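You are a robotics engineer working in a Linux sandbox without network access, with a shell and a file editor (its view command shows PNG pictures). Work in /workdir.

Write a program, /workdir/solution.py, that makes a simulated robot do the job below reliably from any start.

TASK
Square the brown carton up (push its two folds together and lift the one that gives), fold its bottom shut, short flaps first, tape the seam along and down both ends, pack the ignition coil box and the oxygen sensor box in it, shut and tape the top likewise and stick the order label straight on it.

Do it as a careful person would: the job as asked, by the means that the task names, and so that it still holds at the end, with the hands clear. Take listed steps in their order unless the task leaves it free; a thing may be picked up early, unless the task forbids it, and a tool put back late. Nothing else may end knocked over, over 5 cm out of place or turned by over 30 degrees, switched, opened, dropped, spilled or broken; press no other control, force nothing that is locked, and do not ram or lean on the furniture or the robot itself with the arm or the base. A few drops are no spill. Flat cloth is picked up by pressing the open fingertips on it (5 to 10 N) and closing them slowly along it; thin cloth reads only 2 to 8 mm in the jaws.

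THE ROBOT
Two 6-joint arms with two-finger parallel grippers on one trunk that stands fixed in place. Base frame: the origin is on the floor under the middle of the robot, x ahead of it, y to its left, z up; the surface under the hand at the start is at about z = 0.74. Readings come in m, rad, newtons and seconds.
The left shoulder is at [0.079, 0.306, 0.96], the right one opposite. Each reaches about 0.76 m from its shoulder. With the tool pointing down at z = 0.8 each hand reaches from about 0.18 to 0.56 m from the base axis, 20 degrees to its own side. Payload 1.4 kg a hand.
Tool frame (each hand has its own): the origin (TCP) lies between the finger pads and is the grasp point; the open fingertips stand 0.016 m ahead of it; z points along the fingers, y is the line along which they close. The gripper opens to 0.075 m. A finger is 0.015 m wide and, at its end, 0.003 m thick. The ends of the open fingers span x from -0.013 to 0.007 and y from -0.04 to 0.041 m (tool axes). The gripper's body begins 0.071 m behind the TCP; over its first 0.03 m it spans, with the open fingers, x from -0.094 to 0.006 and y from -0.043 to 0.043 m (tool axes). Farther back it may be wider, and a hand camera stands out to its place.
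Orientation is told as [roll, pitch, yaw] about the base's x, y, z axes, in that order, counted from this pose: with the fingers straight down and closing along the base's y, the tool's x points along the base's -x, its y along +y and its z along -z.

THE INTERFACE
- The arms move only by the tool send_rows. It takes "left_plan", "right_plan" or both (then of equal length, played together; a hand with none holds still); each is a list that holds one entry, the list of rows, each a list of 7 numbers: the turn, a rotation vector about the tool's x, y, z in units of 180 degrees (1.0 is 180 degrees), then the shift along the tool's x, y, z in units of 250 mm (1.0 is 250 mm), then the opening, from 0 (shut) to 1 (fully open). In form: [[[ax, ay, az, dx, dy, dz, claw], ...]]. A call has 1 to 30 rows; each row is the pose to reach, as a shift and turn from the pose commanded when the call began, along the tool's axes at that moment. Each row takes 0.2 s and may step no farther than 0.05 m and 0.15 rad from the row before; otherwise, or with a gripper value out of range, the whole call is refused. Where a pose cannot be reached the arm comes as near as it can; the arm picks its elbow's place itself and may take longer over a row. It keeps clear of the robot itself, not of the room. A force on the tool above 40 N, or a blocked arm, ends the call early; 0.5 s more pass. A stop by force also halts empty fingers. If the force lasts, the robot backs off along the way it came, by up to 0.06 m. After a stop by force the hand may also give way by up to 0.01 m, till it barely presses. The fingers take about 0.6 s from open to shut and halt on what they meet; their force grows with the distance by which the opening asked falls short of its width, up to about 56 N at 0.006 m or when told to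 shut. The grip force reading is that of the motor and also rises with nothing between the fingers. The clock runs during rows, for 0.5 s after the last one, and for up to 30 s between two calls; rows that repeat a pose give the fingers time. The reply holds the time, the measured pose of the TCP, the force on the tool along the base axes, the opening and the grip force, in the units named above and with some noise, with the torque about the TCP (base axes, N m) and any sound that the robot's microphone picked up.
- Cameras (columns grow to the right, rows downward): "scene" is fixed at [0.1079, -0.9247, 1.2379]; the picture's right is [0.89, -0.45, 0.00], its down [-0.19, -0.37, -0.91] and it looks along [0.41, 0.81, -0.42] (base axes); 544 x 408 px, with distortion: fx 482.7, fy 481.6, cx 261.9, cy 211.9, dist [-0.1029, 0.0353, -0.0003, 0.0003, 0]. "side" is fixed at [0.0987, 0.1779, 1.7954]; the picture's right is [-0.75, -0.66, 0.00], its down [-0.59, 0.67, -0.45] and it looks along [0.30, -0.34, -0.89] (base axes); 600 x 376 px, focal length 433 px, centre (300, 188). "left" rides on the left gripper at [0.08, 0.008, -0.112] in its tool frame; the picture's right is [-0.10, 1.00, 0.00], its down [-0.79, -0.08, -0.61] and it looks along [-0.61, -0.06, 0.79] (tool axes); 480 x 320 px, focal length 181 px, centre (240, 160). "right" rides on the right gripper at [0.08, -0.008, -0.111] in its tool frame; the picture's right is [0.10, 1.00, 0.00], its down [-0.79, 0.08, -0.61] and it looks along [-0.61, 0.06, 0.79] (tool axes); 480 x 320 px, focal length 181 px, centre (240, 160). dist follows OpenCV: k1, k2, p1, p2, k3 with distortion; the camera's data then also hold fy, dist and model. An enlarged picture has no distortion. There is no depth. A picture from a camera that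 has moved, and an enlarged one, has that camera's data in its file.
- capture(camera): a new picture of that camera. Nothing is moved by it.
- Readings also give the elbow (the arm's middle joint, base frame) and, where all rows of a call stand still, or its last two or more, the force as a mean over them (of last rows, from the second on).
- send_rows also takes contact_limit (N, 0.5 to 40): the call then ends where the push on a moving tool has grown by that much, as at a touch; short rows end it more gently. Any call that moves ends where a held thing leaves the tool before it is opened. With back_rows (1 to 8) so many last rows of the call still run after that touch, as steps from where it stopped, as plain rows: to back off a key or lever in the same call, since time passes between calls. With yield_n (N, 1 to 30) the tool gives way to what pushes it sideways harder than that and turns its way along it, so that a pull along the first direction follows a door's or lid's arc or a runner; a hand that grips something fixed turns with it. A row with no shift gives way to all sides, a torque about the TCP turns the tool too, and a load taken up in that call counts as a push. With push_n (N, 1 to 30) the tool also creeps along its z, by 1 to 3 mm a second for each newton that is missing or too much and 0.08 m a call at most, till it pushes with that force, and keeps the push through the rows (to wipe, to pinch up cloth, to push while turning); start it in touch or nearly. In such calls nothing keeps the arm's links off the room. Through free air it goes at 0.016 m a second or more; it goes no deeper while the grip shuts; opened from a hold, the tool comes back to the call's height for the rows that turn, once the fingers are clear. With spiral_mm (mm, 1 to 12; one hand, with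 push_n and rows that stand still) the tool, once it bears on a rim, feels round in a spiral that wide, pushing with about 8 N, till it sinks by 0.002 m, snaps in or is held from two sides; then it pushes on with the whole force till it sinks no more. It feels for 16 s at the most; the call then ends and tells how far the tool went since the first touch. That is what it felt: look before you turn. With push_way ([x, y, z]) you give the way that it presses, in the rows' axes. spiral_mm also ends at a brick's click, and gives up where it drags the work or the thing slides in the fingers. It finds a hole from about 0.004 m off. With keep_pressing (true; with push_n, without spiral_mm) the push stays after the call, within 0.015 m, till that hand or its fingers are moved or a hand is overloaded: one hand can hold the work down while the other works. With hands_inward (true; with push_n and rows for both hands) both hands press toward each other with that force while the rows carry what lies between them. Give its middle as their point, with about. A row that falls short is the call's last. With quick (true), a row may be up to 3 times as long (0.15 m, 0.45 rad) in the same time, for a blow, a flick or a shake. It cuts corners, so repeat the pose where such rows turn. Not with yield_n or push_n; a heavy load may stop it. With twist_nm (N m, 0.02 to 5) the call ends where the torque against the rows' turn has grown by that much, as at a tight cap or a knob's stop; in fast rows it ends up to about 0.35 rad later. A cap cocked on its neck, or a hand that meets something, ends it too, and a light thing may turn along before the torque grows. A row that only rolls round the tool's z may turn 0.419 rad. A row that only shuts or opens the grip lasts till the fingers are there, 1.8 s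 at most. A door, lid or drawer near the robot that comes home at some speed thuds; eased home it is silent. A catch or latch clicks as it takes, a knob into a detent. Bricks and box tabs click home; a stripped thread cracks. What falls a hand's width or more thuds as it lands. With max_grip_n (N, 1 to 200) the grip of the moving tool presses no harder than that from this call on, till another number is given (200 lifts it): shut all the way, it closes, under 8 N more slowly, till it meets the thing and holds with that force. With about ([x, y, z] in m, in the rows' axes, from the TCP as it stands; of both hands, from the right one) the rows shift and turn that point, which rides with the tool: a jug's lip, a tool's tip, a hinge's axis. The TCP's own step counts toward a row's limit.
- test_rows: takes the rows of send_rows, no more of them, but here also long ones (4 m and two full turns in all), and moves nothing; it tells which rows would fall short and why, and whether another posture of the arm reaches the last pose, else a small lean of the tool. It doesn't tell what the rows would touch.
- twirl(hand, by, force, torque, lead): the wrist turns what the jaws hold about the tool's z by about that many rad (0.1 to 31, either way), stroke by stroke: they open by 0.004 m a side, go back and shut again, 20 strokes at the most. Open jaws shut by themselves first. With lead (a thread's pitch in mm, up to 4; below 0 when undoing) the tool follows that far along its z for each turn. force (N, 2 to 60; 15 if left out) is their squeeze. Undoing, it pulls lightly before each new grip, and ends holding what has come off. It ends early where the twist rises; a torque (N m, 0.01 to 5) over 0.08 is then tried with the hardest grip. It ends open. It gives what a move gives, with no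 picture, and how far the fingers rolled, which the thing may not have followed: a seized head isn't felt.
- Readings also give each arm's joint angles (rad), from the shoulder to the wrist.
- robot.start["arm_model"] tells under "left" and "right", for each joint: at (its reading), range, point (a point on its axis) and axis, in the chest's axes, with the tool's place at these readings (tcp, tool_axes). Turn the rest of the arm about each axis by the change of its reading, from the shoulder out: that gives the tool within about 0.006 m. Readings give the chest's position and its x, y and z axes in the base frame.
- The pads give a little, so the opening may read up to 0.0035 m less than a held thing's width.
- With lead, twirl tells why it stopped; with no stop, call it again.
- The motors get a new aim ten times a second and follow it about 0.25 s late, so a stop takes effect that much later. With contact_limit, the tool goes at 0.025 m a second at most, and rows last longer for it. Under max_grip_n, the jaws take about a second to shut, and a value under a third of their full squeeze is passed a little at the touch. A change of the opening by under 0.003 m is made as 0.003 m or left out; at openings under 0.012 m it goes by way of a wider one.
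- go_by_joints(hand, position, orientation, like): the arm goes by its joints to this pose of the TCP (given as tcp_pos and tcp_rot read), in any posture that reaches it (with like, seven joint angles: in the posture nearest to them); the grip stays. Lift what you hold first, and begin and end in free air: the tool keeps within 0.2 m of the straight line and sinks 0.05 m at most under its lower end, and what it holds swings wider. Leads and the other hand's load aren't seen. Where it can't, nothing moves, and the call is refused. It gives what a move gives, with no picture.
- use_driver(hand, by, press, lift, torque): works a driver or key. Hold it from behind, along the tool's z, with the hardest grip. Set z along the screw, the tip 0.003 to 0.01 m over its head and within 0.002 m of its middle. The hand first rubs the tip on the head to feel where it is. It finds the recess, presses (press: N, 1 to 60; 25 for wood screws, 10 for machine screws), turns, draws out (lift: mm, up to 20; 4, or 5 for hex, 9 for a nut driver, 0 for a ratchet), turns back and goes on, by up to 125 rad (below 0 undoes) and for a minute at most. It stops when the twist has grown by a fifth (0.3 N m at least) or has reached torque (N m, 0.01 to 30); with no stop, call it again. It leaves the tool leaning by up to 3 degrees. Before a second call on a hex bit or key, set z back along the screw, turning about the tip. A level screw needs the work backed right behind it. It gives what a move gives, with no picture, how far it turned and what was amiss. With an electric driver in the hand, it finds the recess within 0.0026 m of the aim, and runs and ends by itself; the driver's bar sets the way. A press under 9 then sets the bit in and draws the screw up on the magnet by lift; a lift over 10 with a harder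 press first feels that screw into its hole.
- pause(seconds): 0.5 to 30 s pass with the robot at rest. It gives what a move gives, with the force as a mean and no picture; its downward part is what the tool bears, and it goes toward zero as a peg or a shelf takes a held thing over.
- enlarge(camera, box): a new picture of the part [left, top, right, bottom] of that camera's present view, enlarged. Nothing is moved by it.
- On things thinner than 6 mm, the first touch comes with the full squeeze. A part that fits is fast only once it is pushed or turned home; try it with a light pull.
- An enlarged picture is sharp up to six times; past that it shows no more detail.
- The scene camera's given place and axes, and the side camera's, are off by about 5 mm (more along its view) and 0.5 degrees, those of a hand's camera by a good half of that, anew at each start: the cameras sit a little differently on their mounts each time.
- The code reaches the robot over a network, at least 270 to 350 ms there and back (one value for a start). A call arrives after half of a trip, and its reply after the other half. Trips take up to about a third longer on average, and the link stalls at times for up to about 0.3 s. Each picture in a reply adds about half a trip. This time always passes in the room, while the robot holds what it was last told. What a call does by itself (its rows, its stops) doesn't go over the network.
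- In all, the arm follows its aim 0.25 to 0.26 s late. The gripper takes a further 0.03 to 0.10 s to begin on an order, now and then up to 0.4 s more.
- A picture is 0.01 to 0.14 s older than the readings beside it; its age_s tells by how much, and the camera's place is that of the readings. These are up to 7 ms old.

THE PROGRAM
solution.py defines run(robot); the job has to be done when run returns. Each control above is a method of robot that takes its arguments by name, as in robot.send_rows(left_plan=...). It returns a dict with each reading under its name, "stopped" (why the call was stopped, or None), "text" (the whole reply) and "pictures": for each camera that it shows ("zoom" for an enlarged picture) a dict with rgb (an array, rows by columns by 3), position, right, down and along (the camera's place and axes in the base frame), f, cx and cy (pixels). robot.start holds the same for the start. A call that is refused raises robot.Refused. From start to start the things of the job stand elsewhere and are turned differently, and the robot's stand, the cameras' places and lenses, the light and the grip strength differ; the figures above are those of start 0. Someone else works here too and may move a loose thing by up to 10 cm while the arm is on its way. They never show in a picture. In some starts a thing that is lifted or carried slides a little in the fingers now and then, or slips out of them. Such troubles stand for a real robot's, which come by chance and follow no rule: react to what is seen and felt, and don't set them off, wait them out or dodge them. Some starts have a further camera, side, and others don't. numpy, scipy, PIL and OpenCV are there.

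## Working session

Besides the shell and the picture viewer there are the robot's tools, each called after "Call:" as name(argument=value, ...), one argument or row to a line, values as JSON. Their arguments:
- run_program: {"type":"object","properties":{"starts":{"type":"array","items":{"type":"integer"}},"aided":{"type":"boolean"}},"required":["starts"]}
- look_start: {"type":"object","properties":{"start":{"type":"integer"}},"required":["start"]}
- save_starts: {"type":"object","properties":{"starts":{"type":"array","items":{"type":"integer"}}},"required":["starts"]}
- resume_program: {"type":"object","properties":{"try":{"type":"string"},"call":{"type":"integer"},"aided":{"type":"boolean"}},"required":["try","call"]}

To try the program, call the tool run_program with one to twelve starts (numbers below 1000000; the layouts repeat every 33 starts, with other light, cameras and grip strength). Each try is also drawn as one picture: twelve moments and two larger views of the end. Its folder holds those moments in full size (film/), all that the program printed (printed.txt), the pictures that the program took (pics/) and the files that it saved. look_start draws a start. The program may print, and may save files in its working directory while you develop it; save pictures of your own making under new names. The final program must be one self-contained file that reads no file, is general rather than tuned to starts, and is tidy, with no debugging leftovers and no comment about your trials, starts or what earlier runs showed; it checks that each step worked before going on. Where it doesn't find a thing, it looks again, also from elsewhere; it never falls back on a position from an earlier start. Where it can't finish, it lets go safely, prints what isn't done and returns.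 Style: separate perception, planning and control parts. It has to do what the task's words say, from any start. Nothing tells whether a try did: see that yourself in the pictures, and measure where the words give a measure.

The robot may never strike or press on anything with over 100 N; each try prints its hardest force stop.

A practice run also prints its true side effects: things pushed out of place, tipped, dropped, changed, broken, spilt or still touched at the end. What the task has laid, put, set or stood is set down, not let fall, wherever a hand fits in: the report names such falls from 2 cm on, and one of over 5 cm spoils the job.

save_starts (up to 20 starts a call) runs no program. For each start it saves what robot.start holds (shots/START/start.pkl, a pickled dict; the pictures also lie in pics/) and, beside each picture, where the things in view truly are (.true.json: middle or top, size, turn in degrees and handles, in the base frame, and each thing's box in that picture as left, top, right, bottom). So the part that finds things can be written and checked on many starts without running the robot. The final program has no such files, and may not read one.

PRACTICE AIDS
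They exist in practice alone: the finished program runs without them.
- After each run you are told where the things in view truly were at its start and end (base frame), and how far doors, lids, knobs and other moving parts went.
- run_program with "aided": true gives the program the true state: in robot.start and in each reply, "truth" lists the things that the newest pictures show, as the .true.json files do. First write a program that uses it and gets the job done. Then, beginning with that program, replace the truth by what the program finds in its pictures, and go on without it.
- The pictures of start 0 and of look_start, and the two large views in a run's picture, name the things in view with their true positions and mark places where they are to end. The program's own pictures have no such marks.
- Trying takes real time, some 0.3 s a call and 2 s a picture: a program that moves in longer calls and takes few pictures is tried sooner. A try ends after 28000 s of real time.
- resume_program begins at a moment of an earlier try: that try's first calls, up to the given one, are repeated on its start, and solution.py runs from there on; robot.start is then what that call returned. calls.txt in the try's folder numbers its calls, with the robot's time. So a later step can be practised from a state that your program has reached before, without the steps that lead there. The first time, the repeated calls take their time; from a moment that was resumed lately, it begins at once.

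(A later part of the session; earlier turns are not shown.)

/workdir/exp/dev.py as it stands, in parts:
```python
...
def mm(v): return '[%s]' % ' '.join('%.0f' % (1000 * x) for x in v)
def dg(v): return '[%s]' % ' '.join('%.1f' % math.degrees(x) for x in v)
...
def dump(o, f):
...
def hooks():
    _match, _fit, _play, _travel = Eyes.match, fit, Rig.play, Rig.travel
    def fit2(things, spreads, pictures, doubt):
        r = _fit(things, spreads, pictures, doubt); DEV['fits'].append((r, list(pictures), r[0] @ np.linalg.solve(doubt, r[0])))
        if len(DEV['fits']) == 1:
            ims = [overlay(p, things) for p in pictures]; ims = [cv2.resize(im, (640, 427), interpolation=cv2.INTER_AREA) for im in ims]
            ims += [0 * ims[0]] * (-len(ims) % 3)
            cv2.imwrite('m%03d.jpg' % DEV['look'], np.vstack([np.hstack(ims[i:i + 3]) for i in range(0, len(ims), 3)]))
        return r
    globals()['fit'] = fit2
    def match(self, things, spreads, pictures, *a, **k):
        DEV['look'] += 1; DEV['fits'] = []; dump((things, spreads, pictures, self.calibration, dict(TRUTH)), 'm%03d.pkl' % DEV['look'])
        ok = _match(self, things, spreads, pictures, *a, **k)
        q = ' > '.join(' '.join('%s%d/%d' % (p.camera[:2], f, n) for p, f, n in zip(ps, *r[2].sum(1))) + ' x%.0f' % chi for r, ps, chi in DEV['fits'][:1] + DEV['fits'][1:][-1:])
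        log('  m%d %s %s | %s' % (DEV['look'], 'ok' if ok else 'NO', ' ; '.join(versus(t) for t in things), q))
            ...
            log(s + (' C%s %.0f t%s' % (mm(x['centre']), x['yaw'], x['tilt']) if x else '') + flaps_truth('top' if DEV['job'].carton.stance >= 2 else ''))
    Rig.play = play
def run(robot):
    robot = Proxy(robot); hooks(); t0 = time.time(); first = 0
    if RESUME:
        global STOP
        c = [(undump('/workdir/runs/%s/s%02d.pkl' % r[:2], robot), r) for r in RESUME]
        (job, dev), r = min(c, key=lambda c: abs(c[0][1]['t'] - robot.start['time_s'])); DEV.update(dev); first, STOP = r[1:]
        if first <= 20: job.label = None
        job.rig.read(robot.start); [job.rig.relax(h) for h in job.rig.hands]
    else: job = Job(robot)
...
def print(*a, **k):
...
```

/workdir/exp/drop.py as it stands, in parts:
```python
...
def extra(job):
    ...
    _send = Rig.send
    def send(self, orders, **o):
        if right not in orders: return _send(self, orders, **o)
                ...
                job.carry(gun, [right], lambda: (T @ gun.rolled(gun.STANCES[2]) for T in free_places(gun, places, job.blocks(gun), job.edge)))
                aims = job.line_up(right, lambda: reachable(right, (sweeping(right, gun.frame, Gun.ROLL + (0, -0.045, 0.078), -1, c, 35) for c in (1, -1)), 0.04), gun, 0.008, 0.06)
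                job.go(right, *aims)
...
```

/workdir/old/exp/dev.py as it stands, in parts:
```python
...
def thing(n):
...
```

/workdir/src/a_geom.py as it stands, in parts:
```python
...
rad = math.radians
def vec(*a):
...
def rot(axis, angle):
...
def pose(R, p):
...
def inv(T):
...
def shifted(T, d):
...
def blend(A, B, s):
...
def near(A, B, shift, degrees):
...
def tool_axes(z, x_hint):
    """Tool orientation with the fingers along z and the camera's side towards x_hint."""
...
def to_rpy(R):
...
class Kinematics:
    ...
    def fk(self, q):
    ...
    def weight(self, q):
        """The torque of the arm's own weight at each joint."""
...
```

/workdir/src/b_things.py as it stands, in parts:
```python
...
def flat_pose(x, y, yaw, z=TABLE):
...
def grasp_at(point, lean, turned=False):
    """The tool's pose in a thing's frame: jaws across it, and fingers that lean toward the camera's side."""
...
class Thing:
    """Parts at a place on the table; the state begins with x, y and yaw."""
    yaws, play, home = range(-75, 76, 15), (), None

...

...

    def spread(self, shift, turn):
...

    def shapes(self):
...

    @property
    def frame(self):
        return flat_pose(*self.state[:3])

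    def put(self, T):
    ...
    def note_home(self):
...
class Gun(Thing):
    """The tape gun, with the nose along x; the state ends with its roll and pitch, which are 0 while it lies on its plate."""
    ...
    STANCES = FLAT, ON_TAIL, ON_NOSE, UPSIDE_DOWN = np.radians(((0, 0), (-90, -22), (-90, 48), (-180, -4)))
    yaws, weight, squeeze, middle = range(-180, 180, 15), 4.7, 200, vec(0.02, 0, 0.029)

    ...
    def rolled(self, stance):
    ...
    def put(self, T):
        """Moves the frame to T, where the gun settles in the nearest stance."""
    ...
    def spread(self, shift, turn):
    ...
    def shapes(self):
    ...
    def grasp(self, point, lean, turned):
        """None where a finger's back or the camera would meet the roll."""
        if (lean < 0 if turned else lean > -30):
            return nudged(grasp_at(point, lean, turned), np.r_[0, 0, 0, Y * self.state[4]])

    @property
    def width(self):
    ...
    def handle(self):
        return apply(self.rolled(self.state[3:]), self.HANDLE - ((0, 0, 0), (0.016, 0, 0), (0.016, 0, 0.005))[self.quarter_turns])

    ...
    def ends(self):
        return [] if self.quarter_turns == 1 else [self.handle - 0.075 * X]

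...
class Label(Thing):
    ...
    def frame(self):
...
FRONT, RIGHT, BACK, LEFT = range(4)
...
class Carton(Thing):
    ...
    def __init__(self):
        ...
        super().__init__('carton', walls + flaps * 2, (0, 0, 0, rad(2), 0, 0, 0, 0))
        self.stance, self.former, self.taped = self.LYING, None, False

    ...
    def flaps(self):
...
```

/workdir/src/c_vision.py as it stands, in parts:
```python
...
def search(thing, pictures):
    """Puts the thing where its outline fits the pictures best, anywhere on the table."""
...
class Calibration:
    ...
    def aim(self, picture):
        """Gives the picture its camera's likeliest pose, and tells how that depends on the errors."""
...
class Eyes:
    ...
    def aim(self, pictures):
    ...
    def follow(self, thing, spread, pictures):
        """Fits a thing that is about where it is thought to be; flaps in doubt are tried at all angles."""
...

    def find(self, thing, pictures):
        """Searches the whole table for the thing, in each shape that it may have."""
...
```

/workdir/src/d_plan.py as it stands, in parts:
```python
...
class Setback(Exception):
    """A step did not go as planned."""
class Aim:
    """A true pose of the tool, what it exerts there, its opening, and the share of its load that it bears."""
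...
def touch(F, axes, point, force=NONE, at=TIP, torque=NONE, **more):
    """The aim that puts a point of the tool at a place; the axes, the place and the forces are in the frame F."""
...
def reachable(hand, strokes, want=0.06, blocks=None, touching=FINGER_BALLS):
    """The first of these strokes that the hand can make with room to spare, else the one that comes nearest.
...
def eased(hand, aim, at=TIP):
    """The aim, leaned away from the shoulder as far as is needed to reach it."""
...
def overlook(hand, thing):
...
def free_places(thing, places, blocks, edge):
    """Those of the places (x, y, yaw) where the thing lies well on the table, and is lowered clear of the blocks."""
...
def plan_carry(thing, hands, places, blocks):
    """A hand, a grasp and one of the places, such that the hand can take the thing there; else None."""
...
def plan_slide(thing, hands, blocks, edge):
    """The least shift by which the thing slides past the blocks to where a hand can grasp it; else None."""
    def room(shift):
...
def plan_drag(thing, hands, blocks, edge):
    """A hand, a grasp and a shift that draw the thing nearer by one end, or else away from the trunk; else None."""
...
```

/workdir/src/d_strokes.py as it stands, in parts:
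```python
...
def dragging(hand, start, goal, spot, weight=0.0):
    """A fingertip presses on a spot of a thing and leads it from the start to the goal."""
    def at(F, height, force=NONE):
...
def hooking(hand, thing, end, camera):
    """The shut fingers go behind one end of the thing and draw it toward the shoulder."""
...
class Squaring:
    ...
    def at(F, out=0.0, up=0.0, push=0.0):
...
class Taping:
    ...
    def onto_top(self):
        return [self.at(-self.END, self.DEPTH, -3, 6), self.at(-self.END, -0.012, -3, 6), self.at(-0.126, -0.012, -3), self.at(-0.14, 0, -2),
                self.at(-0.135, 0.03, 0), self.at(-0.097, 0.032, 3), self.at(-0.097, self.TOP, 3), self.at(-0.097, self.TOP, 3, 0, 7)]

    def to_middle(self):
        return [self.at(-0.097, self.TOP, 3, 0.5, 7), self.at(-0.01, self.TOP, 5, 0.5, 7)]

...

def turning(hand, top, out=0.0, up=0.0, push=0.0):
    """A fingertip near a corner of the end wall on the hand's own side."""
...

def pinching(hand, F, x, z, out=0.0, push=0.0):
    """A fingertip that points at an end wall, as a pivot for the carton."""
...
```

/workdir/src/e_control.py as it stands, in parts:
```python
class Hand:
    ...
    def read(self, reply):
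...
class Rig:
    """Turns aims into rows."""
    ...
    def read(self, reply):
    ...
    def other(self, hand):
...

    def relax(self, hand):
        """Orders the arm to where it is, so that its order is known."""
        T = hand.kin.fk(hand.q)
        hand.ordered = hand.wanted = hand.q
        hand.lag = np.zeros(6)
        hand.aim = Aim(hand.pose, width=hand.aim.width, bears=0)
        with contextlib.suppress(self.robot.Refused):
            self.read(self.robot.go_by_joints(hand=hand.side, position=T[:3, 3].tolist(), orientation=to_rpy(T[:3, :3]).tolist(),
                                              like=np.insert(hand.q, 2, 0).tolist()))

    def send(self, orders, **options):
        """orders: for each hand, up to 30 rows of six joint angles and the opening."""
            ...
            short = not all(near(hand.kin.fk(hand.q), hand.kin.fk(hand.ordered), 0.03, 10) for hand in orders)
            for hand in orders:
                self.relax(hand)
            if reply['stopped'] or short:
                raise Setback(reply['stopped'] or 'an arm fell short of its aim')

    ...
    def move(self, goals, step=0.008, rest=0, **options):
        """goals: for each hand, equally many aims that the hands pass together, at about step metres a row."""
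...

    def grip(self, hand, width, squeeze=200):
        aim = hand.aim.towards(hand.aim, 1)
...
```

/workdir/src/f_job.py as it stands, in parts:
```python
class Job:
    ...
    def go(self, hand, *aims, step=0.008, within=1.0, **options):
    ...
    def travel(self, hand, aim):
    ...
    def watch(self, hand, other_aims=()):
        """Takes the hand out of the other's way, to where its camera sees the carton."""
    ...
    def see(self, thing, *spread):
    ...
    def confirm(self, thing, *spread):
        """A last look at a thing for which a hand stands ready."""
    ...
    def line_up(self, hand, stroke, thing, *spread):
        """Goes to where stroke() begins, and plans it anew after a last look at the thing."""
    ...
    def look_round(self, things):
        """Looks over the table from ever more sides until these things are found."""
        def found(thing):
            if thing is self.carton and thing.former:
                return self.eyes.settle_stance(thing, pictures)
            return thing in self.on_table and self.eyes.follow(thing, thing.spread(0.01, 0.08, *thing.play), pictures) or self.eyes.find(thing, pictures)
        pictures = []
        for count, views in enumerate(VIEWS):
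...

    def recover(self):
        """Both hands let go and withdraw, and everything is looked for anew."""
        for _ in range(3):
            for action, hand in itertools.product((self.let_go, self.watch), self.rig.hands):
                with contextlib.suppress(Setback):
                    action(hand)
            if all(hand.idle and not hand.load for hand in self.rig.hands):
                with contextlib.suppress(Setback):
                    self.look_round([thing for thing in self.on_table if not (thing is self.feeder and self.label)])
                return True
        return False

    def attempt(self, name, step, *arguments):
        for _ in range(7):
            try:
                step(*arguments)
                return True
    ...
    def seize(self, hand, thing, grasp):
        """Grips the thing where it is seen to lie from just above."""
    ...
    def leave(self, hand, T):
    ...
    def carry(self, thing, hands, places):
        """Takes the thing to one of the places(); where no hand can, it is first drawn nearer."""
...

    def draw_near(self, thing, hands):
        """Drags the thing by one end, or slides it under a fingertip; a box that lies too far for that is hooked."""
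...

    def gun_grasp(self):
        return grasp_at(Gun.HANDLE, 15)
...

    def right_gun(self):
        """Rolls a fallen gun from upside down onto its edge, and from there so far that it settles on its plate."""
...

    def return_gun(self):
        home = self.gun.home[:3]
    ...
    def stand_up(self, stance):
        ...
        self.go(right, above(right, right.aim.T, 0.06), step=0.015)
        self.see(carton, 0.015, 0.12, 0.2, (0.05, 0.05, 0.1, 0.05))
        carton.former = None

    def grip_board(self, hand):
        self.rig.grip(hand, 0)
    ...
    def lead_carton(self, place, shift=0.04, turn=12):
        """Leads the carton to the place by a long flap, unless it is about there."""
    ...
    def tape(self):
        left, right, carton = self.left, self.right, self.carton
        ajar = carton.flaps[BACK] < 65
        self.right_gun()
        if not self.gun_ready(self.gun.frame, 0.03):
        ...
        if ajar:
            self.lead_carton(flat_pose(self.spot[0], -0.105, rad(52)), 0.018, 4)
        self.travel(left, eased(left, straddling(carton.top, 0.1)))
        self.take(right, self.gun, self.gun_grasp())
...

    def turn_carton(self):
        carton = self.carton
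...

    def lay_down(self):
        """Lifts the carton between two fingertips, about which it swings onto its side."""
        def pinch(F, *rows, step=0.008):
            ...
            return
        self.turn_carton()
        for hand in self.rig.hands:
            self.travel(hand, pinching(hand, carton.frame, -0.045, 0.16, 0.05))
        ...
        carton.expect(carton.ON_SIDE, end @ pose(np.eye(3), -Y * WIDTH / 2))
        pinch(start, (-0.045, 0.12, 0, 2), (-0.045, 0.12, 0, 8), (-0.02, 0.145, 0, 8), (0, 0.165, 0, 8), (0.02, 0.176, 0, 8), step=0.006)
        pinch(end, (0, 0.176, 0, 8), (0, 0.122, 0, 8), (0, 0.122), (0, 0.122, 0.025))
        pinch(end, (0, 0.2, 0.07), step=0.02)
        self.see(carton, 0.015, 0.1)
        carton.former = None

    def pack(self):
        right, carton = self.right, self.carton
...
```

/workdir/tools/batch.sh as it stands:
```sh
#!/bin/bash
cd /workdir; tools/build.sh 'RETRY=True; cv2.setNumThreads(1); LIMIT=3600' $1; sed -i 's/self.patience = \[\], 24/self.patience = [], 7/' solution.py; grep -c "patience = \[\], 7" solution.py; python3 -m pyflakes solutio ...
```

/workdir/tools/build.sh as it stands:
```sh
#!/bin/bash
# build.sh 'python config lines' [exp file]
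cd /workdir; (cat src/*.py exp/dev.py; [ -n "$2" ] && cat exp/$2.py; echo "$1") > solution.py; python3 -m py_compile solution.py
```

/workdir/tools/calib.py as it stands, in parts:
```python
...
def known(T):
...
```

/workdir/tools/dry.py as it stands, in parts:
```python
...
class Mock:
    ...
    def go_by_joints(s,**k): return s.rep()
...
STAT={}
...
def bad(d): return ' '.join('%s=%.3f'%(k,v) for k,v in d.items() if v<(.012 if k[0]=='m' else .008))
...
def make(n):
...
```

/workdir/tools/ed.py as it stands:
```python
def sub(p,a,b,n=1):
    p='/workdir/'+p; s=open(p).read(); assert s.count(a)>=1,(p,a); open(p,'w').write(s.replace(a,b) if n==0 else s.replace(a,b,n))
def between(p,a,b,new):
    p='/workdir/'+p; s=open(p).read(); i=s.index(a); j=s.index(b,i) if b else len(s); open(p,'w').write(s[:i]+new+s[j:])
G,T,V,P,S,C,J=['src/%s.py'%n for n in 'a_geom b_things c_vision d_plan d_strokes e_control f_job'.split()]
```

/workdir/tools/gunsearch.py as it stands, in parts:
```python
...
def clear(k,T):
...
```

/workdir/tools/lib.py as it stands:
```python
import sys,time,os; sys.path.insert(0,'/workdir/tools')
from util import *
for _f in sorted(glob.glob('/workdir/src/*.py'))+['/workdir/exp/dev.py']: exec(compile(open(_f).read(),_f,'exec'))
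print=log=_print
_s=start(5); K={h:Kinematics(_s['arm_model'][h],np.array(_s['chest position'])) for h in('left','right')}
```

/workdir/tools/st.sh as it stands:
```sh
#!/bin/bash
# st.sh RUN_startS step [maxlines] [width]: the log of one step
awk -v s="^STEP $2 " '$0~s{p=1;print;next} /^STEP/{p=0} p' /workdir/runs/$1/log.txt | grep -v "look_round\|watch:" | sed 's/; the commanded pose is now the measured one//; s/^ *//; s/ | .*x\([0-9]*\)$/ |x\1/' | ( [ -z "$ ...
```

```bash
cd /workdir && cat > /tmp/e1.py <<'EOF'
exec(open('/workdir/tools/ed.py').read())
# A
between(J,'    def recover(self):','    def attempt(','''    def recover(self):
        """Both hands stop pushing, let go and withdraw, and everything is looked for anew."""
        hands = self.rig.hands
        for _ in range(3):
            with contextlib.suppress(Setback):
                self.rig.slacken()
            for action, hand in itertools.product((self.let_go, self.watch, self.rig.relax), hands):
                with contextlib.suppress(Setback):
                    action(hand)
            if all(hand.idle and not hand.load for hand in hands):
                with contextlib.suppress(Setback):
                    self.look_round([thing for thing in self.on_table if not (thing is self.feeder and self.label)])
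                return True
        return False

''')
sub(C,'''    def grip(self, hand, width, squeeze=200):''','''    def slacken(self):
        goals = {hand: [Aim(hand.pose)] for hand in self.hands if not hand.idle}
        if goals:
            self.move(goals)

    def grip(self, hand, width, squeeze=200):''')
# B
between(C,'    def relax(self, hand):','    def send(','''    def relax(self, hand):
        """Orders the arm to where it is, so that its order is known."""
        q, T = hand.q, hand.kin.fk(hand.q)
        with contextlib.suppress(self.robot.Refused):
            self.read(self.robot.go_by_joints(hand=hand.side, position=T[:3, 3].tolist(), orientation=to_rpy(T[:3, :3]).tolist(),
                                              like=np.insert(q, 2, 0).tolist()))
            hand.ordered = q
        hand.wanted, hand.lag = hand.q, np.zeros(6)
        hand.aim = Aim(hand.pose, width=hand.aim.width, bears=0)

''')
sub(C,'''            for hand in orders:
                self.relax(hand)
''','''            for hand in orders:
                hand.ordered = hand.q if reply['stopped'] else hand.ordered
                self.relax(hand)
''')
# C
sub(S,'''self.at(-0.135, 0.03, 0), self.at(-0.097, 0.032, 3), self.at(-0.097, self.TOP, 3), self.at(-0.097, self.TOP, 3, 0, 7)]''','''self.at(-0.135, 0.03, 0), self.at(-0.096, 0.032, 3), self.at(-0.096, self.TOP, 3), self.at(-0.096, self.TOP, 3, 0, 7)]''')
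sub(S,'''[self.at(-0.097, self.TOP, 3, 0.5, 7), self.at''','''[self.at(-0.088, self.TOP, 3, 0.5, 7), self.at''')
# E
between(V,'    def find(self, thing, pictures):',None,'''    def searches(self, thing, pictures):
        """Searches the whole table for the thing, in each shape that it may have."""
        for thing.state in thing.shapes():
            self.aim(pictures)
            search(thing, pictures)
            yield self.follow(thing, thing.spread(0.015, 0.15, *thing.play), pictures)

    def best_of(self, thing, fits):
        """Goes through the fits till one is good, and keeps what the best one has found and learnt."""
        calibration = self.calibration
        results = [(0, dict(vars(thing)), calibration.x, calibration.P)]
        for found in fits:
            results.append((found, dict(vars(thing)), calibration.x, calibration.P))
            calibration.x, calibration.P = results[0][2:]
            if found > 0.8:
                break
        found, findings, calibration.x, calibration.P = max(results, key=lambda result: result[0])
        vars(thing).update(findings)
        return found

    def find(self, thing, pictures):
        return self.best_of(thing, self.searches(thing, pictures))

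    def settle_stance(self, carton, spread, pictures):
        """Decides whether the carton has come into its new stance or is still in the former one."""
        def fits():
            former, carton.former = carton.former, None
            yield self.follow(carton, spread, pictures)
            yield from self.searches(carton, pictures)
            carton.stance, carton.taped, carton.state = former
            yield from self.searches(carton, pictures)
        return self.best_of(carton, fits())

    def locate(self, thing, spread, pictures):
        if thing.former:
            return self.settle_stance(thing, spread, pictures)
        return self.follow(thing, spread, pictures) or self.find(thing, pictures)
''')
sub(T,'yaws, play, home = range(-75, 76, 15), (), None','yaws, play, home, former = range(-75, 76, 15), (), None, None')
sub(T,'self.stance, self.former, self.taped = self.LYING, None, False','self.stance, self.taped = self.LYING, False')
sub(J,'''            if thing is self.carton and thing.former:
                return self.eyes.settle_stance(thing, pictures)
            return thing in self.on_table and self.eyes.follow(thing, thing.spread(0.01, 0.08, *thing.play), pictures) or self.eyes.find(thing, pictures)
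''','''            if thing in self.on_table:
                return self.eyes.locate(thing, thing.spread(0.01, 0.08, *thing.play), pictures)
            return self.eyes.find(thing, pictures)
''')
sub(J,'''        self.see(carton, 0.015, 0.12, 0.2, (0.05, 0.05, 0.1, 0.05))
        carton.former = None
''','''        self.see(carton, 0.015, 0.12, 0.2, (0.05, 0.05, 0.1, 0.05))
        if carton.stance != stance:
            raise Setback('the carton has fallen back')
''')
sub(J,'''        self.see(carton, 0.015, 0.1)
        carton.former = None
''','''        self.see(carton, 0.015, 0.1)
        if carton.stance != carton.ON_SIDE:
            raise Setback('the carton has fallen back')
''')
sub(J,'''(0, 0.165, 0, 8), (0.02, 0.176, 0, 8), step=0.006)
        pinch(end, (0, 0.176, 0, 8),''','''(0, 0.168, 0, 8), (0.02, 0.188, 0, 8), step=0.006)
        pinch(end, (0, 0.184, 0, 8),''')
EOF
python3 /tmp/e1.py; tools/st.sh 070_start112 11 20 220; C=1 tools/st.sh 070_start104 11 20 220
```

```text
STEP 11 lay the carton down t=509 call=191 real=1329
. 516 c192 turn_carton:2124 |l [338 23 975] e[-1 -0 -1] F[1 -1 1] w0.0
. 519 c193 turn_carton:2124 |r [497 -237 972] e[-0 0 -4] F[-2 -0 -2] w0.0
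m30 ok carton [420 -108] [52.5 90.0 90.0 90.0 90.0 90.0] E[-7 1 -1] 1 t90 lw=89 fb=90 rb=90 bb=90 lb=90 |x11
. 531 c198 turn_carton:2127 |l [432 70 944] e[1 -2 -2] F[0 -1 -0] w0.0 |r [406 -286 946] e[-2 2 -0] F[-2 -0 -1] w0.0
. 533 c199 lay_down:2140 |l [339 35 900] e[2 -0 0] F[2 0 0] w0.0
. 537 c200 lay_down:2140 |r [412 -272 901] e[-2 1 1] F[-1 0 0] w0.0
m31 ok carton [413 -110] [11.5 90.0 90.0 90.0 90.0 90.0] E[-10 1 -1] -0 t90 lw=89 fb=90 rb=90 bb=90 lb=90 |x4
. 541 c204 lay_down:2143 |l [340 8 859] e[-2 0 -1] F[-2 0 2] w0.0 |r [389 -245 857] e[-5 -0 -3] F[1 -2 -0] w0.0
. 547 c205 lay_down:2145 |l [409 -1 921] e[-2 -2 5] F[-3 8 -0] w0.0 |r [453 -212 916] e[-1 1 0] F[2 -7 -0] w0.0
. 551 c206 lay_down:2146 |l [401 7 862] e[-0 -1 0] F[1 -1 -0] w0.0 |r [426 -257 861] e[-3 2 -1] F[-2 2 1] w0.0
. 553 c207 lay_down:2147 |l [395 52 940] e[-2 -1 -0] F[-0 -1 -1] w0.0 |r [433 -300 941] e[-1 3 1] F[-2 2 0] w0.0
m32 ok carton [484 -198] [1.5 90.0 0.0 -0.0 0.0 0.0] E[20 2 -9] -2 t90 lw=89 |x18
STEP 11 lay the carton down t=678 call=289 real=1616
. 685 c290 turn_carton:2124 |l [340 22 978] e[4 -2 2] F[1 -1 1] w0.0 C[370 -171 866] -39 t90 lw=90 fb=90 rb=90 bb=90 lb=90
. 688 c291 turn_carton:2124 |r [486 -240 971] e[-4 -1 -5] F[0 -1 -0] w0.0 C[370 -171 866] -39 t90 lw=90 fb=90 rb=90 bb=90 lb=90
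m52 ok carton [414 -108] [51.3 90.0 90.0 90.0 90.0 90.0] E[-5 4 -1] 0 t90 lw=90 fb=90 rb=90 bb=90 lb=90 |x10
. 699 c296 turn_carton:2127 |l [425 71 945] e[-1 -1 -1] F[0 -1 -2] w0.0 |r [403 -286 946] e[0 2 0] F[-2 1 -0] w0.0 C[336 -127 866] -79 t90 lw=90 fb=90 rb=90 bb=90 lb=90
. 702 c297 lay_down:2140 |l [331 34 898] e[-1 -2 -2] F[0 0 0] w0.0 C[336 -127 866] -79 t90 lw=90 fb=90 rb=90 bb=90 lb=90
. 706 c298 lay_down:2140 |r [411 -273 903] e[2 0 3] F[-2 1 -0] w0.0 C[336 -127 866] -79 t90 lw=90 fb=90 rb=90 bb=90 lb=90
m53 ok carton [404 -109] [11.2 90.0 90.0 90.0 90.0 90.0] E[-7 3 -1] 0 t90 lw=90 fb=90 rb=90 bb=90 lb=90 |x4
. 709 c302 lay_down:2143 |l [339 5 864] e[4 -4 4] F[-2 2 0] w0.0 |r [384 -244 856] e[-2 1 -4] F[1 -2 -1] w0.0 C[336 -127 866] -79 t90 lw=90 fb=90 rb=90 bb=90 lb=90
. 715 c303 lay_down:2145 |l [404 -0 922] e[2 -2 6] F[-4 8 -0] w0.0 |r [443 -211 915] e[-2 1 -1] F[-1 -7 -0] w0.0 C[437 -111 947] -78 t164 lw=90
. 720 c304 lay_down:2146 |l [404 6 864] e[3 -2 2] F[2 -1 -1] w0.0 |r [429 -257 860] e[-0 1 -2] F[-1 2 1] w0.0 C[423 -129 895] -85 t180 lw=90
. 721 c305 lay_down:2147 |l [396 51 941] e[-0 -2 1] F[-1 -0 -1] w0.0 |r [435 -302 938] e[1 1 -2] F[-1 2 -0] w0.0 C[423 -129 895] -85 t180 lw=90
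m54 ok carton [425 -199] [5.4 90.0 -0.0 0.0 0.0 0.0] E[-5 6 0] 0 t180 lw=90 |x2
```

```bash
cd /workdir && cat > /tmp/e2.py <<'EOF'
exec(open('/workdir/tools/ed.py').read())
# F
between(J,'    def draw_near(self, thing, hands):','    def gun_grasp(self):','''    def see_moved(self, hand, thing, change):
        thing.put(thing.frame @ change)
        self.travel(hand, overlook(hand, thing))
        self.see(thing, 0.015, 0.15)

    def push(self, hand, thing, stroke):
        self.watch(self.rig.other(hand))
        aims = self.line_up(hand, stroke, thing, 0.008, 0.06)
        thing.note_home()
        self.go(hand, *aims, step=0.01)

    def slide(self, hand, thing, shift):
        def stroke():
            strokes = (dragging(hand, thing.frame, shifted(thing.frame, shift), top, thing.weight) for top in thing.tops)
            return reachable(hand, strokes, 0.04, self.blocks(thing))
        self.push(hand, thing, stroke)

    def draw_near(self, thing, hands):
        """Drags the thing by one end, or slides it under a fingertip; a box that lies too far for that is hooked."""
        def hooking_stroke():
            return reachable(hand, (hooking(hand, thing, end, camera) for end in thing.ends for camera in (1, -1)), 0.04, blocks, 0)
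        hands, blocks = sorted(hands, key=lambda hand: np.linalg.norm(thing.frame[:3, 3] - hand.kin.base)), self.blocks(thing)
        hand, grasp, shift = plan_drag(thing, hands, blocks, self.edge) or (hands[0], None, None)
        inward = (hand.kin.base - thing.frame[:3, 3]) * (1, 1, 0)
        if grasp is not None:
            self.watch(self.rig.other(hand))
            self.go(hand, Aim(shifted(self.seize(hand, thing, grasp), shift)))
            self.leave(hand, hand.aim.T)
        elif thing is not self.gun and np.linalg.norm(inward) > 0.47:
            self.push(hand, thing, hooking_stroke)
            shift = thing.frame[:3, 1] * math.copysign(0.028, thing.frame[:3, 1] @ inward)
        else:
            shift = plan_slide(thing, hands, blocks, self.edge)
            if shift is None:
                raise Setback('the %s is hemmed in' % thing.name)
            self.slide(hand, thing, shift)
        self.see_moved(hand, thing, pose(np.eye(3), shift @ thing.frame[:3, :3]))

''')
between(J,'    def right_gun(self):','    def return_gun(self):','''    def topple_gun(self):
        """Tips the gun from the edge of its roll onto its plate, or the other way if only that has room."""
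        gun = self.gun
        blocked = [not list(free_places(gun, [gun.state[:3] + side * 0.065 * gun.frame[:3, 1]], self.blocks(gun), self.edge)) for side in (-1, 1)]
        side = 1 if blocked == [True, False] else -1
        self.slide(self.right, gun, side * 0.065 * gun.frame[:3, 1])
        turn = rot(X, -side * math.pi / 2)
        self.see_moved(self.right, gun, pose(turn, Gun.ROLL + side * 0.085 * Y - turn @ (*Gun.ROLL[:2], 0.055)))

    def right_gun(self):
        """Rolls a fallen gun from upside down onto its edge, and topples it from there."""
        def places(yaws=(60, -120)):
            spots = itertools.product((0.46, 0.42, 0.5), (-0.56, -0.6, -0.52), np.radians(yaws))
            return free_places(gun, spots, self.blocks(gun), self.edge)

        def rolled_places():
            return (place @ gun.rolled(gun.ON_NOSE) @ inv(gun.rolled(gun.state[3:])) for place in places(range(0, -360, -15)))
        gun, hands = self.gun, [self.right]
        for _ in range(6):
            if gun.quarter_turns == 0:
                return
            if gun.quarter_turns == 1:
                self.topple_gun()
            else:
                self.carry(gun, hands, rolled_places if plan_carry(gun, hands, rolled_places(), self.blocks(gun)) else places)
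        raise Setback('the tape gun does not lie on its plate')

''')
between(T,'''        if (lean < 0 if turned else lean > -30):''','''    @property
    def quarter_turns''','''        if (lean < 0 if turned else lean > -30):
            return grasp_at(point, lean, turned)

''')
sub(T,"yaws, weight, squeeze, middle = range(-180, 180, 15), 4.7, 200, vec(0.02, 0, 0.029)","yaws, width, weight, squeeze, middle = range(-180, 180, 15), 0.022, 4.7, 200, vec(0.02, 0, 0.029)")
sub(T,"self.HANDLE - ((0, 0, 0), (0.016, 0, 0), (0.016, 0, 0.005))[self.quarter_turns])","self.HANDLE - vec(0.008, 0, 0.0025) * self.quarter_turns)")
sub(T,"return [] if self.quarter_turns == 1 else [self.handle - 0.075 * X]","return [self.handle - 0.075 * X]")
# D
sub(J,'''        ajar = carton.flaps[BACK] < 65
''','''        ajar, place = max(carton.flaps[[FRONT, BACK]]) < 62, flat_pose(self.spot[0], -0.105, rad(52))
''')
sub(J,'''            self.lead_carton(flat_pose(self.spot[0], -0.105, rad(52)), 0.018, 4)
''','''            self.lead_carton(place, 0.018, 4)
        elif not near(carton.frame, place, 0.025, 6):
            self.shove_carton(place, 0, 4)
''')
between(J,'    def turn_carton(self):','    def lay_down(self):','''    def shove_carton(self, place, offset, push):
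        """Moves the shut carton between two fingertips, which stand so far off the middle of its end walls."""
        def stroke(hand):
            start, end = carton.top, place @ inv(carton.frame) @ carton.top
            rows = [(start, 0.03, 0.08), (start, 0.025), *[(blend(start, end, s), 0, 0, push) for s in np.linspace(0, 1, 7)], (end, 0.03), (end, 0.06, 0.05)]
            return [shoving(hand, offset, *row) for row in rows]
        carton = self.carton
        for hand in self.rig.hands:
            self.travel(hand, stroke(hand)[0])
        self.confirm(carton, 0.01, 0.06)
        self.rig.move({hand: stroke(hand)[1:] for hand in self.rig.hands})
        carton.put(place)

''')
sub(J,'''        self.turn_carton()
''','''        if carton.state[2] > rad(22):
            self.shove_carton(flat_pose(*carton.state[:2], rad(14)), 0.055, 1)
''')
between(S,'def turning(','def pinching(','''def shoving(hand, offset, top, out=0.0, up=0.0, push=0.0):
    """A fingertip on the end wall on the hand's own side."""
    left, axes = (1, tool_axes(-Z - Y * 0.55, -X)) if hand.side == 'left' else (-1, tool_axes(-Z + Y * 0.1, Y))
    return eased(hand, touch(top, axes, vec(offset * left, (0.112 + out) * left, up - 0.02), -Y * push * left, width=0))


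''')
EOF
python3 /tmp/e2.py; cat tools/dry.py; cat tools/dryall.sh; cat tools/drytele.py
```

```text
"""kinematic dry run of the job on the saved layouts: dry.py [-v] [-from k] STARTS"""
exec(open('/workdir/tools/lib.py').read())
import traceback
LAY=pickle.load(open('/workdir/tools/layouts.pkl','rb'))
LAY[0]['things']['tape gun']=vec(.587,-.612,0); LAY[15]['things']['tape gun']=vec(.533,-.565,-.1)
class Mock:
    class Refused(Exception): pass
    def __init__(s,n):
        s.start=start(n); s.t=0; s.calls=0
        s.T={h:pose(from_rpy(s.start[h+'_tcp_rot']),s.start[h+'_tcp_pos']) for h in K}
    def rep(s):
        s.calls+=1; r=dict(stopped=None,text='')
        for h in s.job.rig.hands:
            T=h.kin.fk(h.wanted); r[h.side+'_tcp_pos']=T[:3,3]; r[h.side+'_tcp_rot']=to_rpy(T[:3,:3]); r[h.side+'_gripper_width']=max(s.w.get(h.side,.075),s.held)
        return r
    w={}; held=.003
    def send_rows(s,**k):
        for h in K:
            if h+'_plan' in k:
                rows=k[h+'_plan'][0]; T0=s.T[h]; assert len(rows)<=30
                for r in rows:
                    T=T0@pose(from_rotvec(np.array(r[:3])*np.pi),np.array(r[3:6])*.25); d,a=gap(T,s.T[h]); assert d<=0.05 and a<=0.15,(d,a); s.T[h]=T; s.w[h]=r[6]*.075
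        s.t+=.2*len(rows)+.9; return s.rep()
    def go_by_joints(s,**k): return s.rep()
    def pause(s,seconds): s.t+=seconds; return s.rep()
STAT={}
def note(k,v): STAT[k]=min(STAT.get(k,9),v)
_play=Rig.play
def play(self,plans,**o):
    job=self.robot.job; n=len(next(iter(plans.values()))); B={}; mine={}
    for h in self.hands:
        Q=np.array([h.kin.ik(a.T)[0] for a in plans.get(h,[h.aim]*n)]); B[h]=arm_balls(h.kin,Q,h.balls())
        if h in plans:
            c=h.side[0]; M=[h.posture(a) for a in plans[h]]; mine['m'+c]=min(m[2].min() for m in M)
            bl=job.blocks(job.carton,*([TAKING] if TAKING else []))
            if bl: mine['obst'+c]=min((b.distance(B[h][0])-B[h][1]).min() for b in bl)
            mine['body'+c]=clearance(h.kin,np.array([m[1] for m in M]),hand_balls(h.width),[],floor=0).min()
            mine['cam'+c]=(B[h][0][:,[*range(8),31,32,35],2]-B[h][1][[*range(8),31,32,35]]).min()-TABLE
            if sys._getframe(1).f_code.co_name=='travel' and job.on_table and n>8: mine['cart'+c]=(job.carton.blocks()[0].distance(B[h][0])-B[h][1])[2:-4].min()
    (P,a),(S,b)=B.values(); mine['arms']=(np.linalg.norm(P[:,:,None]-S[:,None],axis=3)-a[:,None]-b).min()
    for k,v in mine.items(): note(k,v)
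    if VERB and bad(mine):
        f=[x for x in traceback.extract_stack() if 'f_job' in x.filename and x.name not in('go','travel')][-1]; print('       line',f.lineno,f.line[:70],bad(mine))
    return _play(self,plans,**o)
Rig.play=play
def bad(d): return ' '.join('%s=%.3f'%(k,v) for k,v in d.items() if v<(.012 if k[0]=='m' else .008))
TAKING=None
for nm in ('take','put','seize'):
    def wrapf(f,nm=nm):
        def g(self,hand,*a):
            global TAKING; old=TAKING; TAKING=a[0] if nm!='put' else hand.load; self.rig.robot.held=TAKING.width
            try: return f(self,hand,*a)
            finally: TAKING=old; self.rig.robot.held=.003
        return g
    setattr(Job,nm,wrapf(getattr(Job,nm)))
def see(self,*a,**k): self.rig.robot.looks+=1
Job.see=see
if os.path.exists('/workdir/tools/dry_extra.py'): exec(open('/workdir/tools/dry_extra.py').read())
def make(n):
    m=Mock(n); m.looks=0; job=m.job=Job(m)
    job.on_table=[job.carton,*job.items,job.feeder,job.gun,job.leaflet]
    for t,k in zip(job.on_table,('carton','coil','sensor','label feeder','tape gun','leaflet')): t.state=np.r_[LAY[n]['things'][k],t.state[len(LAY[n]['things'][k]):]]
    job.edge=LAY[n]['edge']; job.choose_spot()
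    for h in job.rig.hands: job.watch(h)
    return m,job
args=sys.argv[1:]; VERB='-v' in args; args=[a for a in args if a!='-v']; upto=99
if args and args[0]=='-to': upto=int(args[1]); args=args[2:]
if __name__=='__main__':
  for n in map(int,args):
    t0=time.time(); m,job=make(n); out=[]
    for i,(name,f,*a) in list(enumerate(job.steps()))[1:upto+1]:
        STAT.clear(); t1=time.time()
        try:
            for k in range(3):
                try: f(*a); break
                except Setback as e:
                    if 'lay where' not in str(e) or k==2: raise
                    out.append('HOOK '+str(e)[4:12])
        except Setback as e:
            x=[x for x in traceback.extract_tb(e.__traceback__) if 'f_job' in x.filename and x.name not in('go','travel')][-1]
            out.append('%d %s FAIL %s line %d'%(i,f.__name__,e,x.lineno)); break
        if f.__name__=='lay_label' and STAT['obstl']>-.002: del STAT['obstl']
        if bad(STAT) or time.time()-t1>8: out.append('%d %s %s (%.0fs)'%(i,f.__name__,bad(STAT),time.time()-t1))
    print(n,round(job.spot[0],3),getattr(m,'hops',''),'%d calls %d looks %.0f s cpu %.0f |'%(m.calls,m.looks,m.t,time.time()-t0),' | '.join(out),flush=True)
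#!/bin/bash
cd /workdir; export OMP_NUM_THREADS=1 OPENBLAS_NUM_THREADS=1
python3 tools/dry.py "$@" $(seq 0 16) > /tmp/d1.txt 2>&1 & python3 tools/dry.py "$@" $(seq 17 32) > /tmp/d2.txt 2>&1; wait; cat /tmp/d1.txt /tmp/d2.txt
"""teleport an item 4-10 cm at a seize; run make_room .. pack"""
import sys; seeds=sys.argv[1:]; sys.argv=sys.argv[:1]; __name__='x'
exec(open('/workdir/tools/dry.py').read())
for seed in (range(int(seeds[0]),int(seeds[1])) if len(seeds)==2 else map(int,seeds)):
    rng=np.random.default_rng(seed); n=seed%33; m,job=make(n); s='%d '%seed; t0=time.time()
    def tele():
        it=job.items[rng.integers(2)]; old=it.state
        for _ in range(200):
            a=rng.uniform(0,6.3); it.state=old+np.r_[rng.uniform(.04,.1)*vec(np.cos(a),np.sin(a)),rng.uniform(-.3,.3)]
            P=apply(it.frame,grid(both(it.size[0]/2),both(it.size[1]/2),.005,[.005]).reshape(-1,3))
            if all(b.distance(P).min()>.01 for b in job.blocks(it)) and apply(inv(job.edge),P)[:,0].min()>0: return '%s %s %s '%(it.name[:3],mm(it.state[:2]),dg(it.state[2:]))
        it.state=old; return '-'
    try:
        job.gun.state[:3]=.45,-.68,.6
        if seed%2: s+=tele()
        STAT.clear(); job.make_room()
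        job.carton.stance=3; job.carton.state=vec(job.spot[0],-.215,rad(12),1.57,0,0,0,0)
        if not seed%2: s+='P '+tele()
        job.pack(); job.pack()
    except Setback as e: s+='FAIL %s %s'%(e,[(x.name,x.lineno) for x in traceback.extract_tb(e.__traceback__)][1:4])+str([mm(i.state[:2])+dg(i.state[2:]) for i in job.items+[job.feeder]])
    print(s,getattr(m,'hops',''),m.calls,bad(STAT),'%.0fs'%(time.time()-t0),flush=True)
```

```bash
cd /workdir && export OMP_NUM_THREADS=1 && python3 - <<'EOF'
exec(open('/workdir/tools/ed.py').read())
between('exp/drop.py',"                aims = job.line_up(right","            else:","                job.slide(right, gun, 0.065 * gun.frame[:3, 1]) if k % 4 < 2 else None\n")
sub('exp/dev.py',"    Rig.play = play\n","""    Rig.play = play
    _send = Rig.send
    def send(self, orders, **o):
        _send(self, orders, **o); names = [x.name for x in traceback.extract_stack()]
        with open('joints.pkl', 'ab') as f:
            for h, rows in orders.items():
                pickle.dump(dict(t=DEV['t'], side=h.side, names=names[-8:], rows=rows, q=h.q, wanted=h.wanted, lag=h.lag, trim=h.trim, weight=h.kin.weight(h.q), load=h.load and h.load.name, F=DEV['reply'][h.side + '_ft_force'] + DEV['reply'][h.side + '_moment']), f)
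    Rig.send = send
""")
EOF
cat > /tmp/shove.py <<'EOF'
import sys; sys.argv=sys.argv[:1]; __name__='x'
exec(open('/workdir/tools/dry.py').read())
for seed in range(24):
    rng=np.random.default_rng(seed); n=seed%33; m,job=make(n); g=job.gun
    job.on_table=[t for t in job.on_table if t not in job.items]; job.gun.state[:3]=.45,-.68,.6
    a=rng.uniform(0,6.3); d=rng.uniform(.03,.1)*vec(np.cos(a),np.sin(a))
    job.carton.stance=1+2*(seed%2); job.carton.state=vec(job.spot[0]+d[0],-.105+d[1],rad(52+rng.uniform(-20,20)),1.57,1.57,1.57,1.57,1.57)
    s='%d %s %s '%(seed,mm(job.carton.state[:2]),dg(job.carton.state[2:3])); STAT.clear(); t0=time.time()
    try: job.shove_carton(flat_pose(job.spot[0], -0.105, rad(52)),0,4)
    except Setback as e: s+='FAIL %s %s'%(e,[(x.name,x.lineno) for x in traceback.extract_tb(e.__traceback__)][1:4])
    print(s,m.calls,bad(STAT),'%.0fs'%(time.time()-t0),flush=True)
EOF
(python3 /tmp/shove.py > /tmp/o1.txt 2>&1 &  python3 tools/drygun.py 0 36 > /tmp/o2.txt 2>&1; wait); cat /tmp/o1.txt /tmp/o2.txt
```

```text
0 [384 -142] [33.6]  6  0s
1 [319 -113] [37.8]  6  0s
2 [417 -54] [64.6]  6  0s
3 [455 -81] [64.1]  6  0s
4 [477 -127] [71.0]  6 ml=-0.083 0s
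5 [445 -186] [52.6]  6  0s
6 [363 -118] [46.8]  6  0s
7 [350 -171] [63.0] FAIL a pose is out of the left hand's reach [('shove_carton', 528), ('travel', 41), ('travel', 155)] 2 ml=-0.231 0s
8 [368 -18] [44.7]  6  0s
9 [450 -141] [56.1]  6  0s
10 [458 -116] [65.1]  6  0s
11 [460 -58] [56.1]  6  0s
12 [414 -9] [39.6]  6  0s
13 [475 -172] [64.4]  6  0s
14 [443 -153] [60.1]  6  0s
15 [385 -187] [45.8]  6  0s
16 [360 -130] [35.8]  6  0s
17 [452 -139] [54.3]  6  0s
18 [350 -58] [43.2]  6  0s
19 [331 -60] [43.0]  6  0s
20 [403 -44] [36.9]  6  0s
21 [430 -176] [60.4]  6  0s
22 [385 -72] [35.5]  6  0s
23 [415 -176] [37.1]  6  0s
0 [558 -607] [-165.2 -180.0 -4.0]   STRO-tape 35 obstr=-0.047 4s
1 [523 -321] [-128.0 -90.0 -22.0]   STRO-tape 39 obstr=-0.047 4s
2 [453 -595] [113.1 -90.0 48.0]   STRO-tape 16 obstr=-0.046 2s
3 [404 -621] [108.4 0.0 0.0]   11  1s
4 [644 -505] [171.4 -90.0 -22.0]   STRO-tape 19 obstr=-0.033 2s
5 [460 -697] [-42.0 0.0 0.0]   10  1s
6 [531 -576] [-47.1 -180.0 -4.0]   23 obstr=-0.047 2s
7 [555 -343] [99.2 -90.0 -22.0]   STRO-tape 17 obstr=-0.033 1s
8 [503 -563] [-141.4 -90.0 48.0]   5 obstr=-0.047 1s
9 [624 -600] [37.1 0.0 0.0]   STRO-tape 14  1s
10 [648 -633] [118.2 -90.0 -22.0] FAIL the tape gun is hemmed in [('park_gun', 262), ('carry', 206), ('dn', 9)]  6 obstr=-0.033 1s
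11 [416 -510] [36.5 0.0 0.0]   2  0s
12 [450 -322] [-111.8 -180.0 -4.0]   STRO-tape 34 obstr=-0.047 4s
13 [453 -688] [160.6 -90.0 -22.0]   13 obstr=-0.033 1s
14 [613 -568] [72.9 -90.0 48.0]   STRO-tape 19 obstr=-0.047 2s
15 [574 -377] [-56.0 0.0 0.0]   STRO-tape 13  1s
16 [539 -539] [-146.1 -90.0 -22.0]   13 obstr=-0.033 1s
17 [617 -652] [20.8 0.0 0.0]   STRO-tape 14  1s
18 [492 -419] [-78.9 -180.0 -4.0]   22 obstr=-0.047 3s
19 [397 -590] [78.5 -90.0 -22.0]   13 obstr=-0.032 1s
20 [458 -526] [-136.1 -90.0 48.0]   6 obstr=-0.047 1s
21 [405 -455] [173.0 0.0 0.0]   10  1s
22 [483 -636] [-148.0 -90.0 -22.0]   14 obstr=-0.033 1s
23 [574 -451] [-133.6 0.0 0.0]   11 mr=-0.003 1s
24 [472 -550] [26.9 -180.0 -4.0]   22 obstr=-0.047 2s
25 [425 -720] [-102.0 -90.0 -22.0]   6 obstr=-0.033 0s
26 [518 -622] [-155.6 -90.0 48.0]   6 obstr=-0.044 1s
27 [575 -588] [-136.3 0.0 0.0]   STRO-tape 16 mr=0.011 1s
28 [619 -348] [95.6 -90.0 -22.0]   STRO-tape 17 obstr=-0.033 2s
29 [394 -507] [6.9 0.0 0.0]   10  1s
30 [446 -540] [-146.7 -180.0 -4.0]   31 obstr=-0.047 3s
31 [633 -692] [62.2 -90.0 -22.0]   STRO-tape 18 mr=-0.180 obstr=-0.034 3s
32 [425 -480] [-44.2 -90.0 48.0]   13 obstr=-0.043 1s
33 [504 -481] [146.8 0.0 0.0]   10  1s
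34 [562 -517] [103.8 -90.0 -22.0]   STRO-tape 17 obstr=-0.033 1s
35 [475 -527] [156.5 0.0 0.0]   10  1s
```

```bash
cd /workdir && export OMP_NUM_THREADS=1 && (python3 tools/dry.py 0 3 > /tmp/o1.txt 2>&1 &  python3 tools/dry.py 13 27 > /tmp/o2.txt 2>&1; wait); cat /tmp/o1.txt /tmp/o2.txt; sed -i 's/LIMIT=3600/LIMIT=4500/' tools/batch.sh; tools/batch.sh
```

```text
0 0.415  268 calls 53 looks 983 s cpu 27 | 
3 0.415  262 calls 51 looks 969 s cpu 30 | 
13 0.415  267 calls 53 looks 983 s cpu 31 | 2 make_room obstl=0.006 (1s)
27 0.415  278 calls 55 looks 1005 s cpu 32 | 
1
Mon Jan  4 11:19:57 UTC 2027
```

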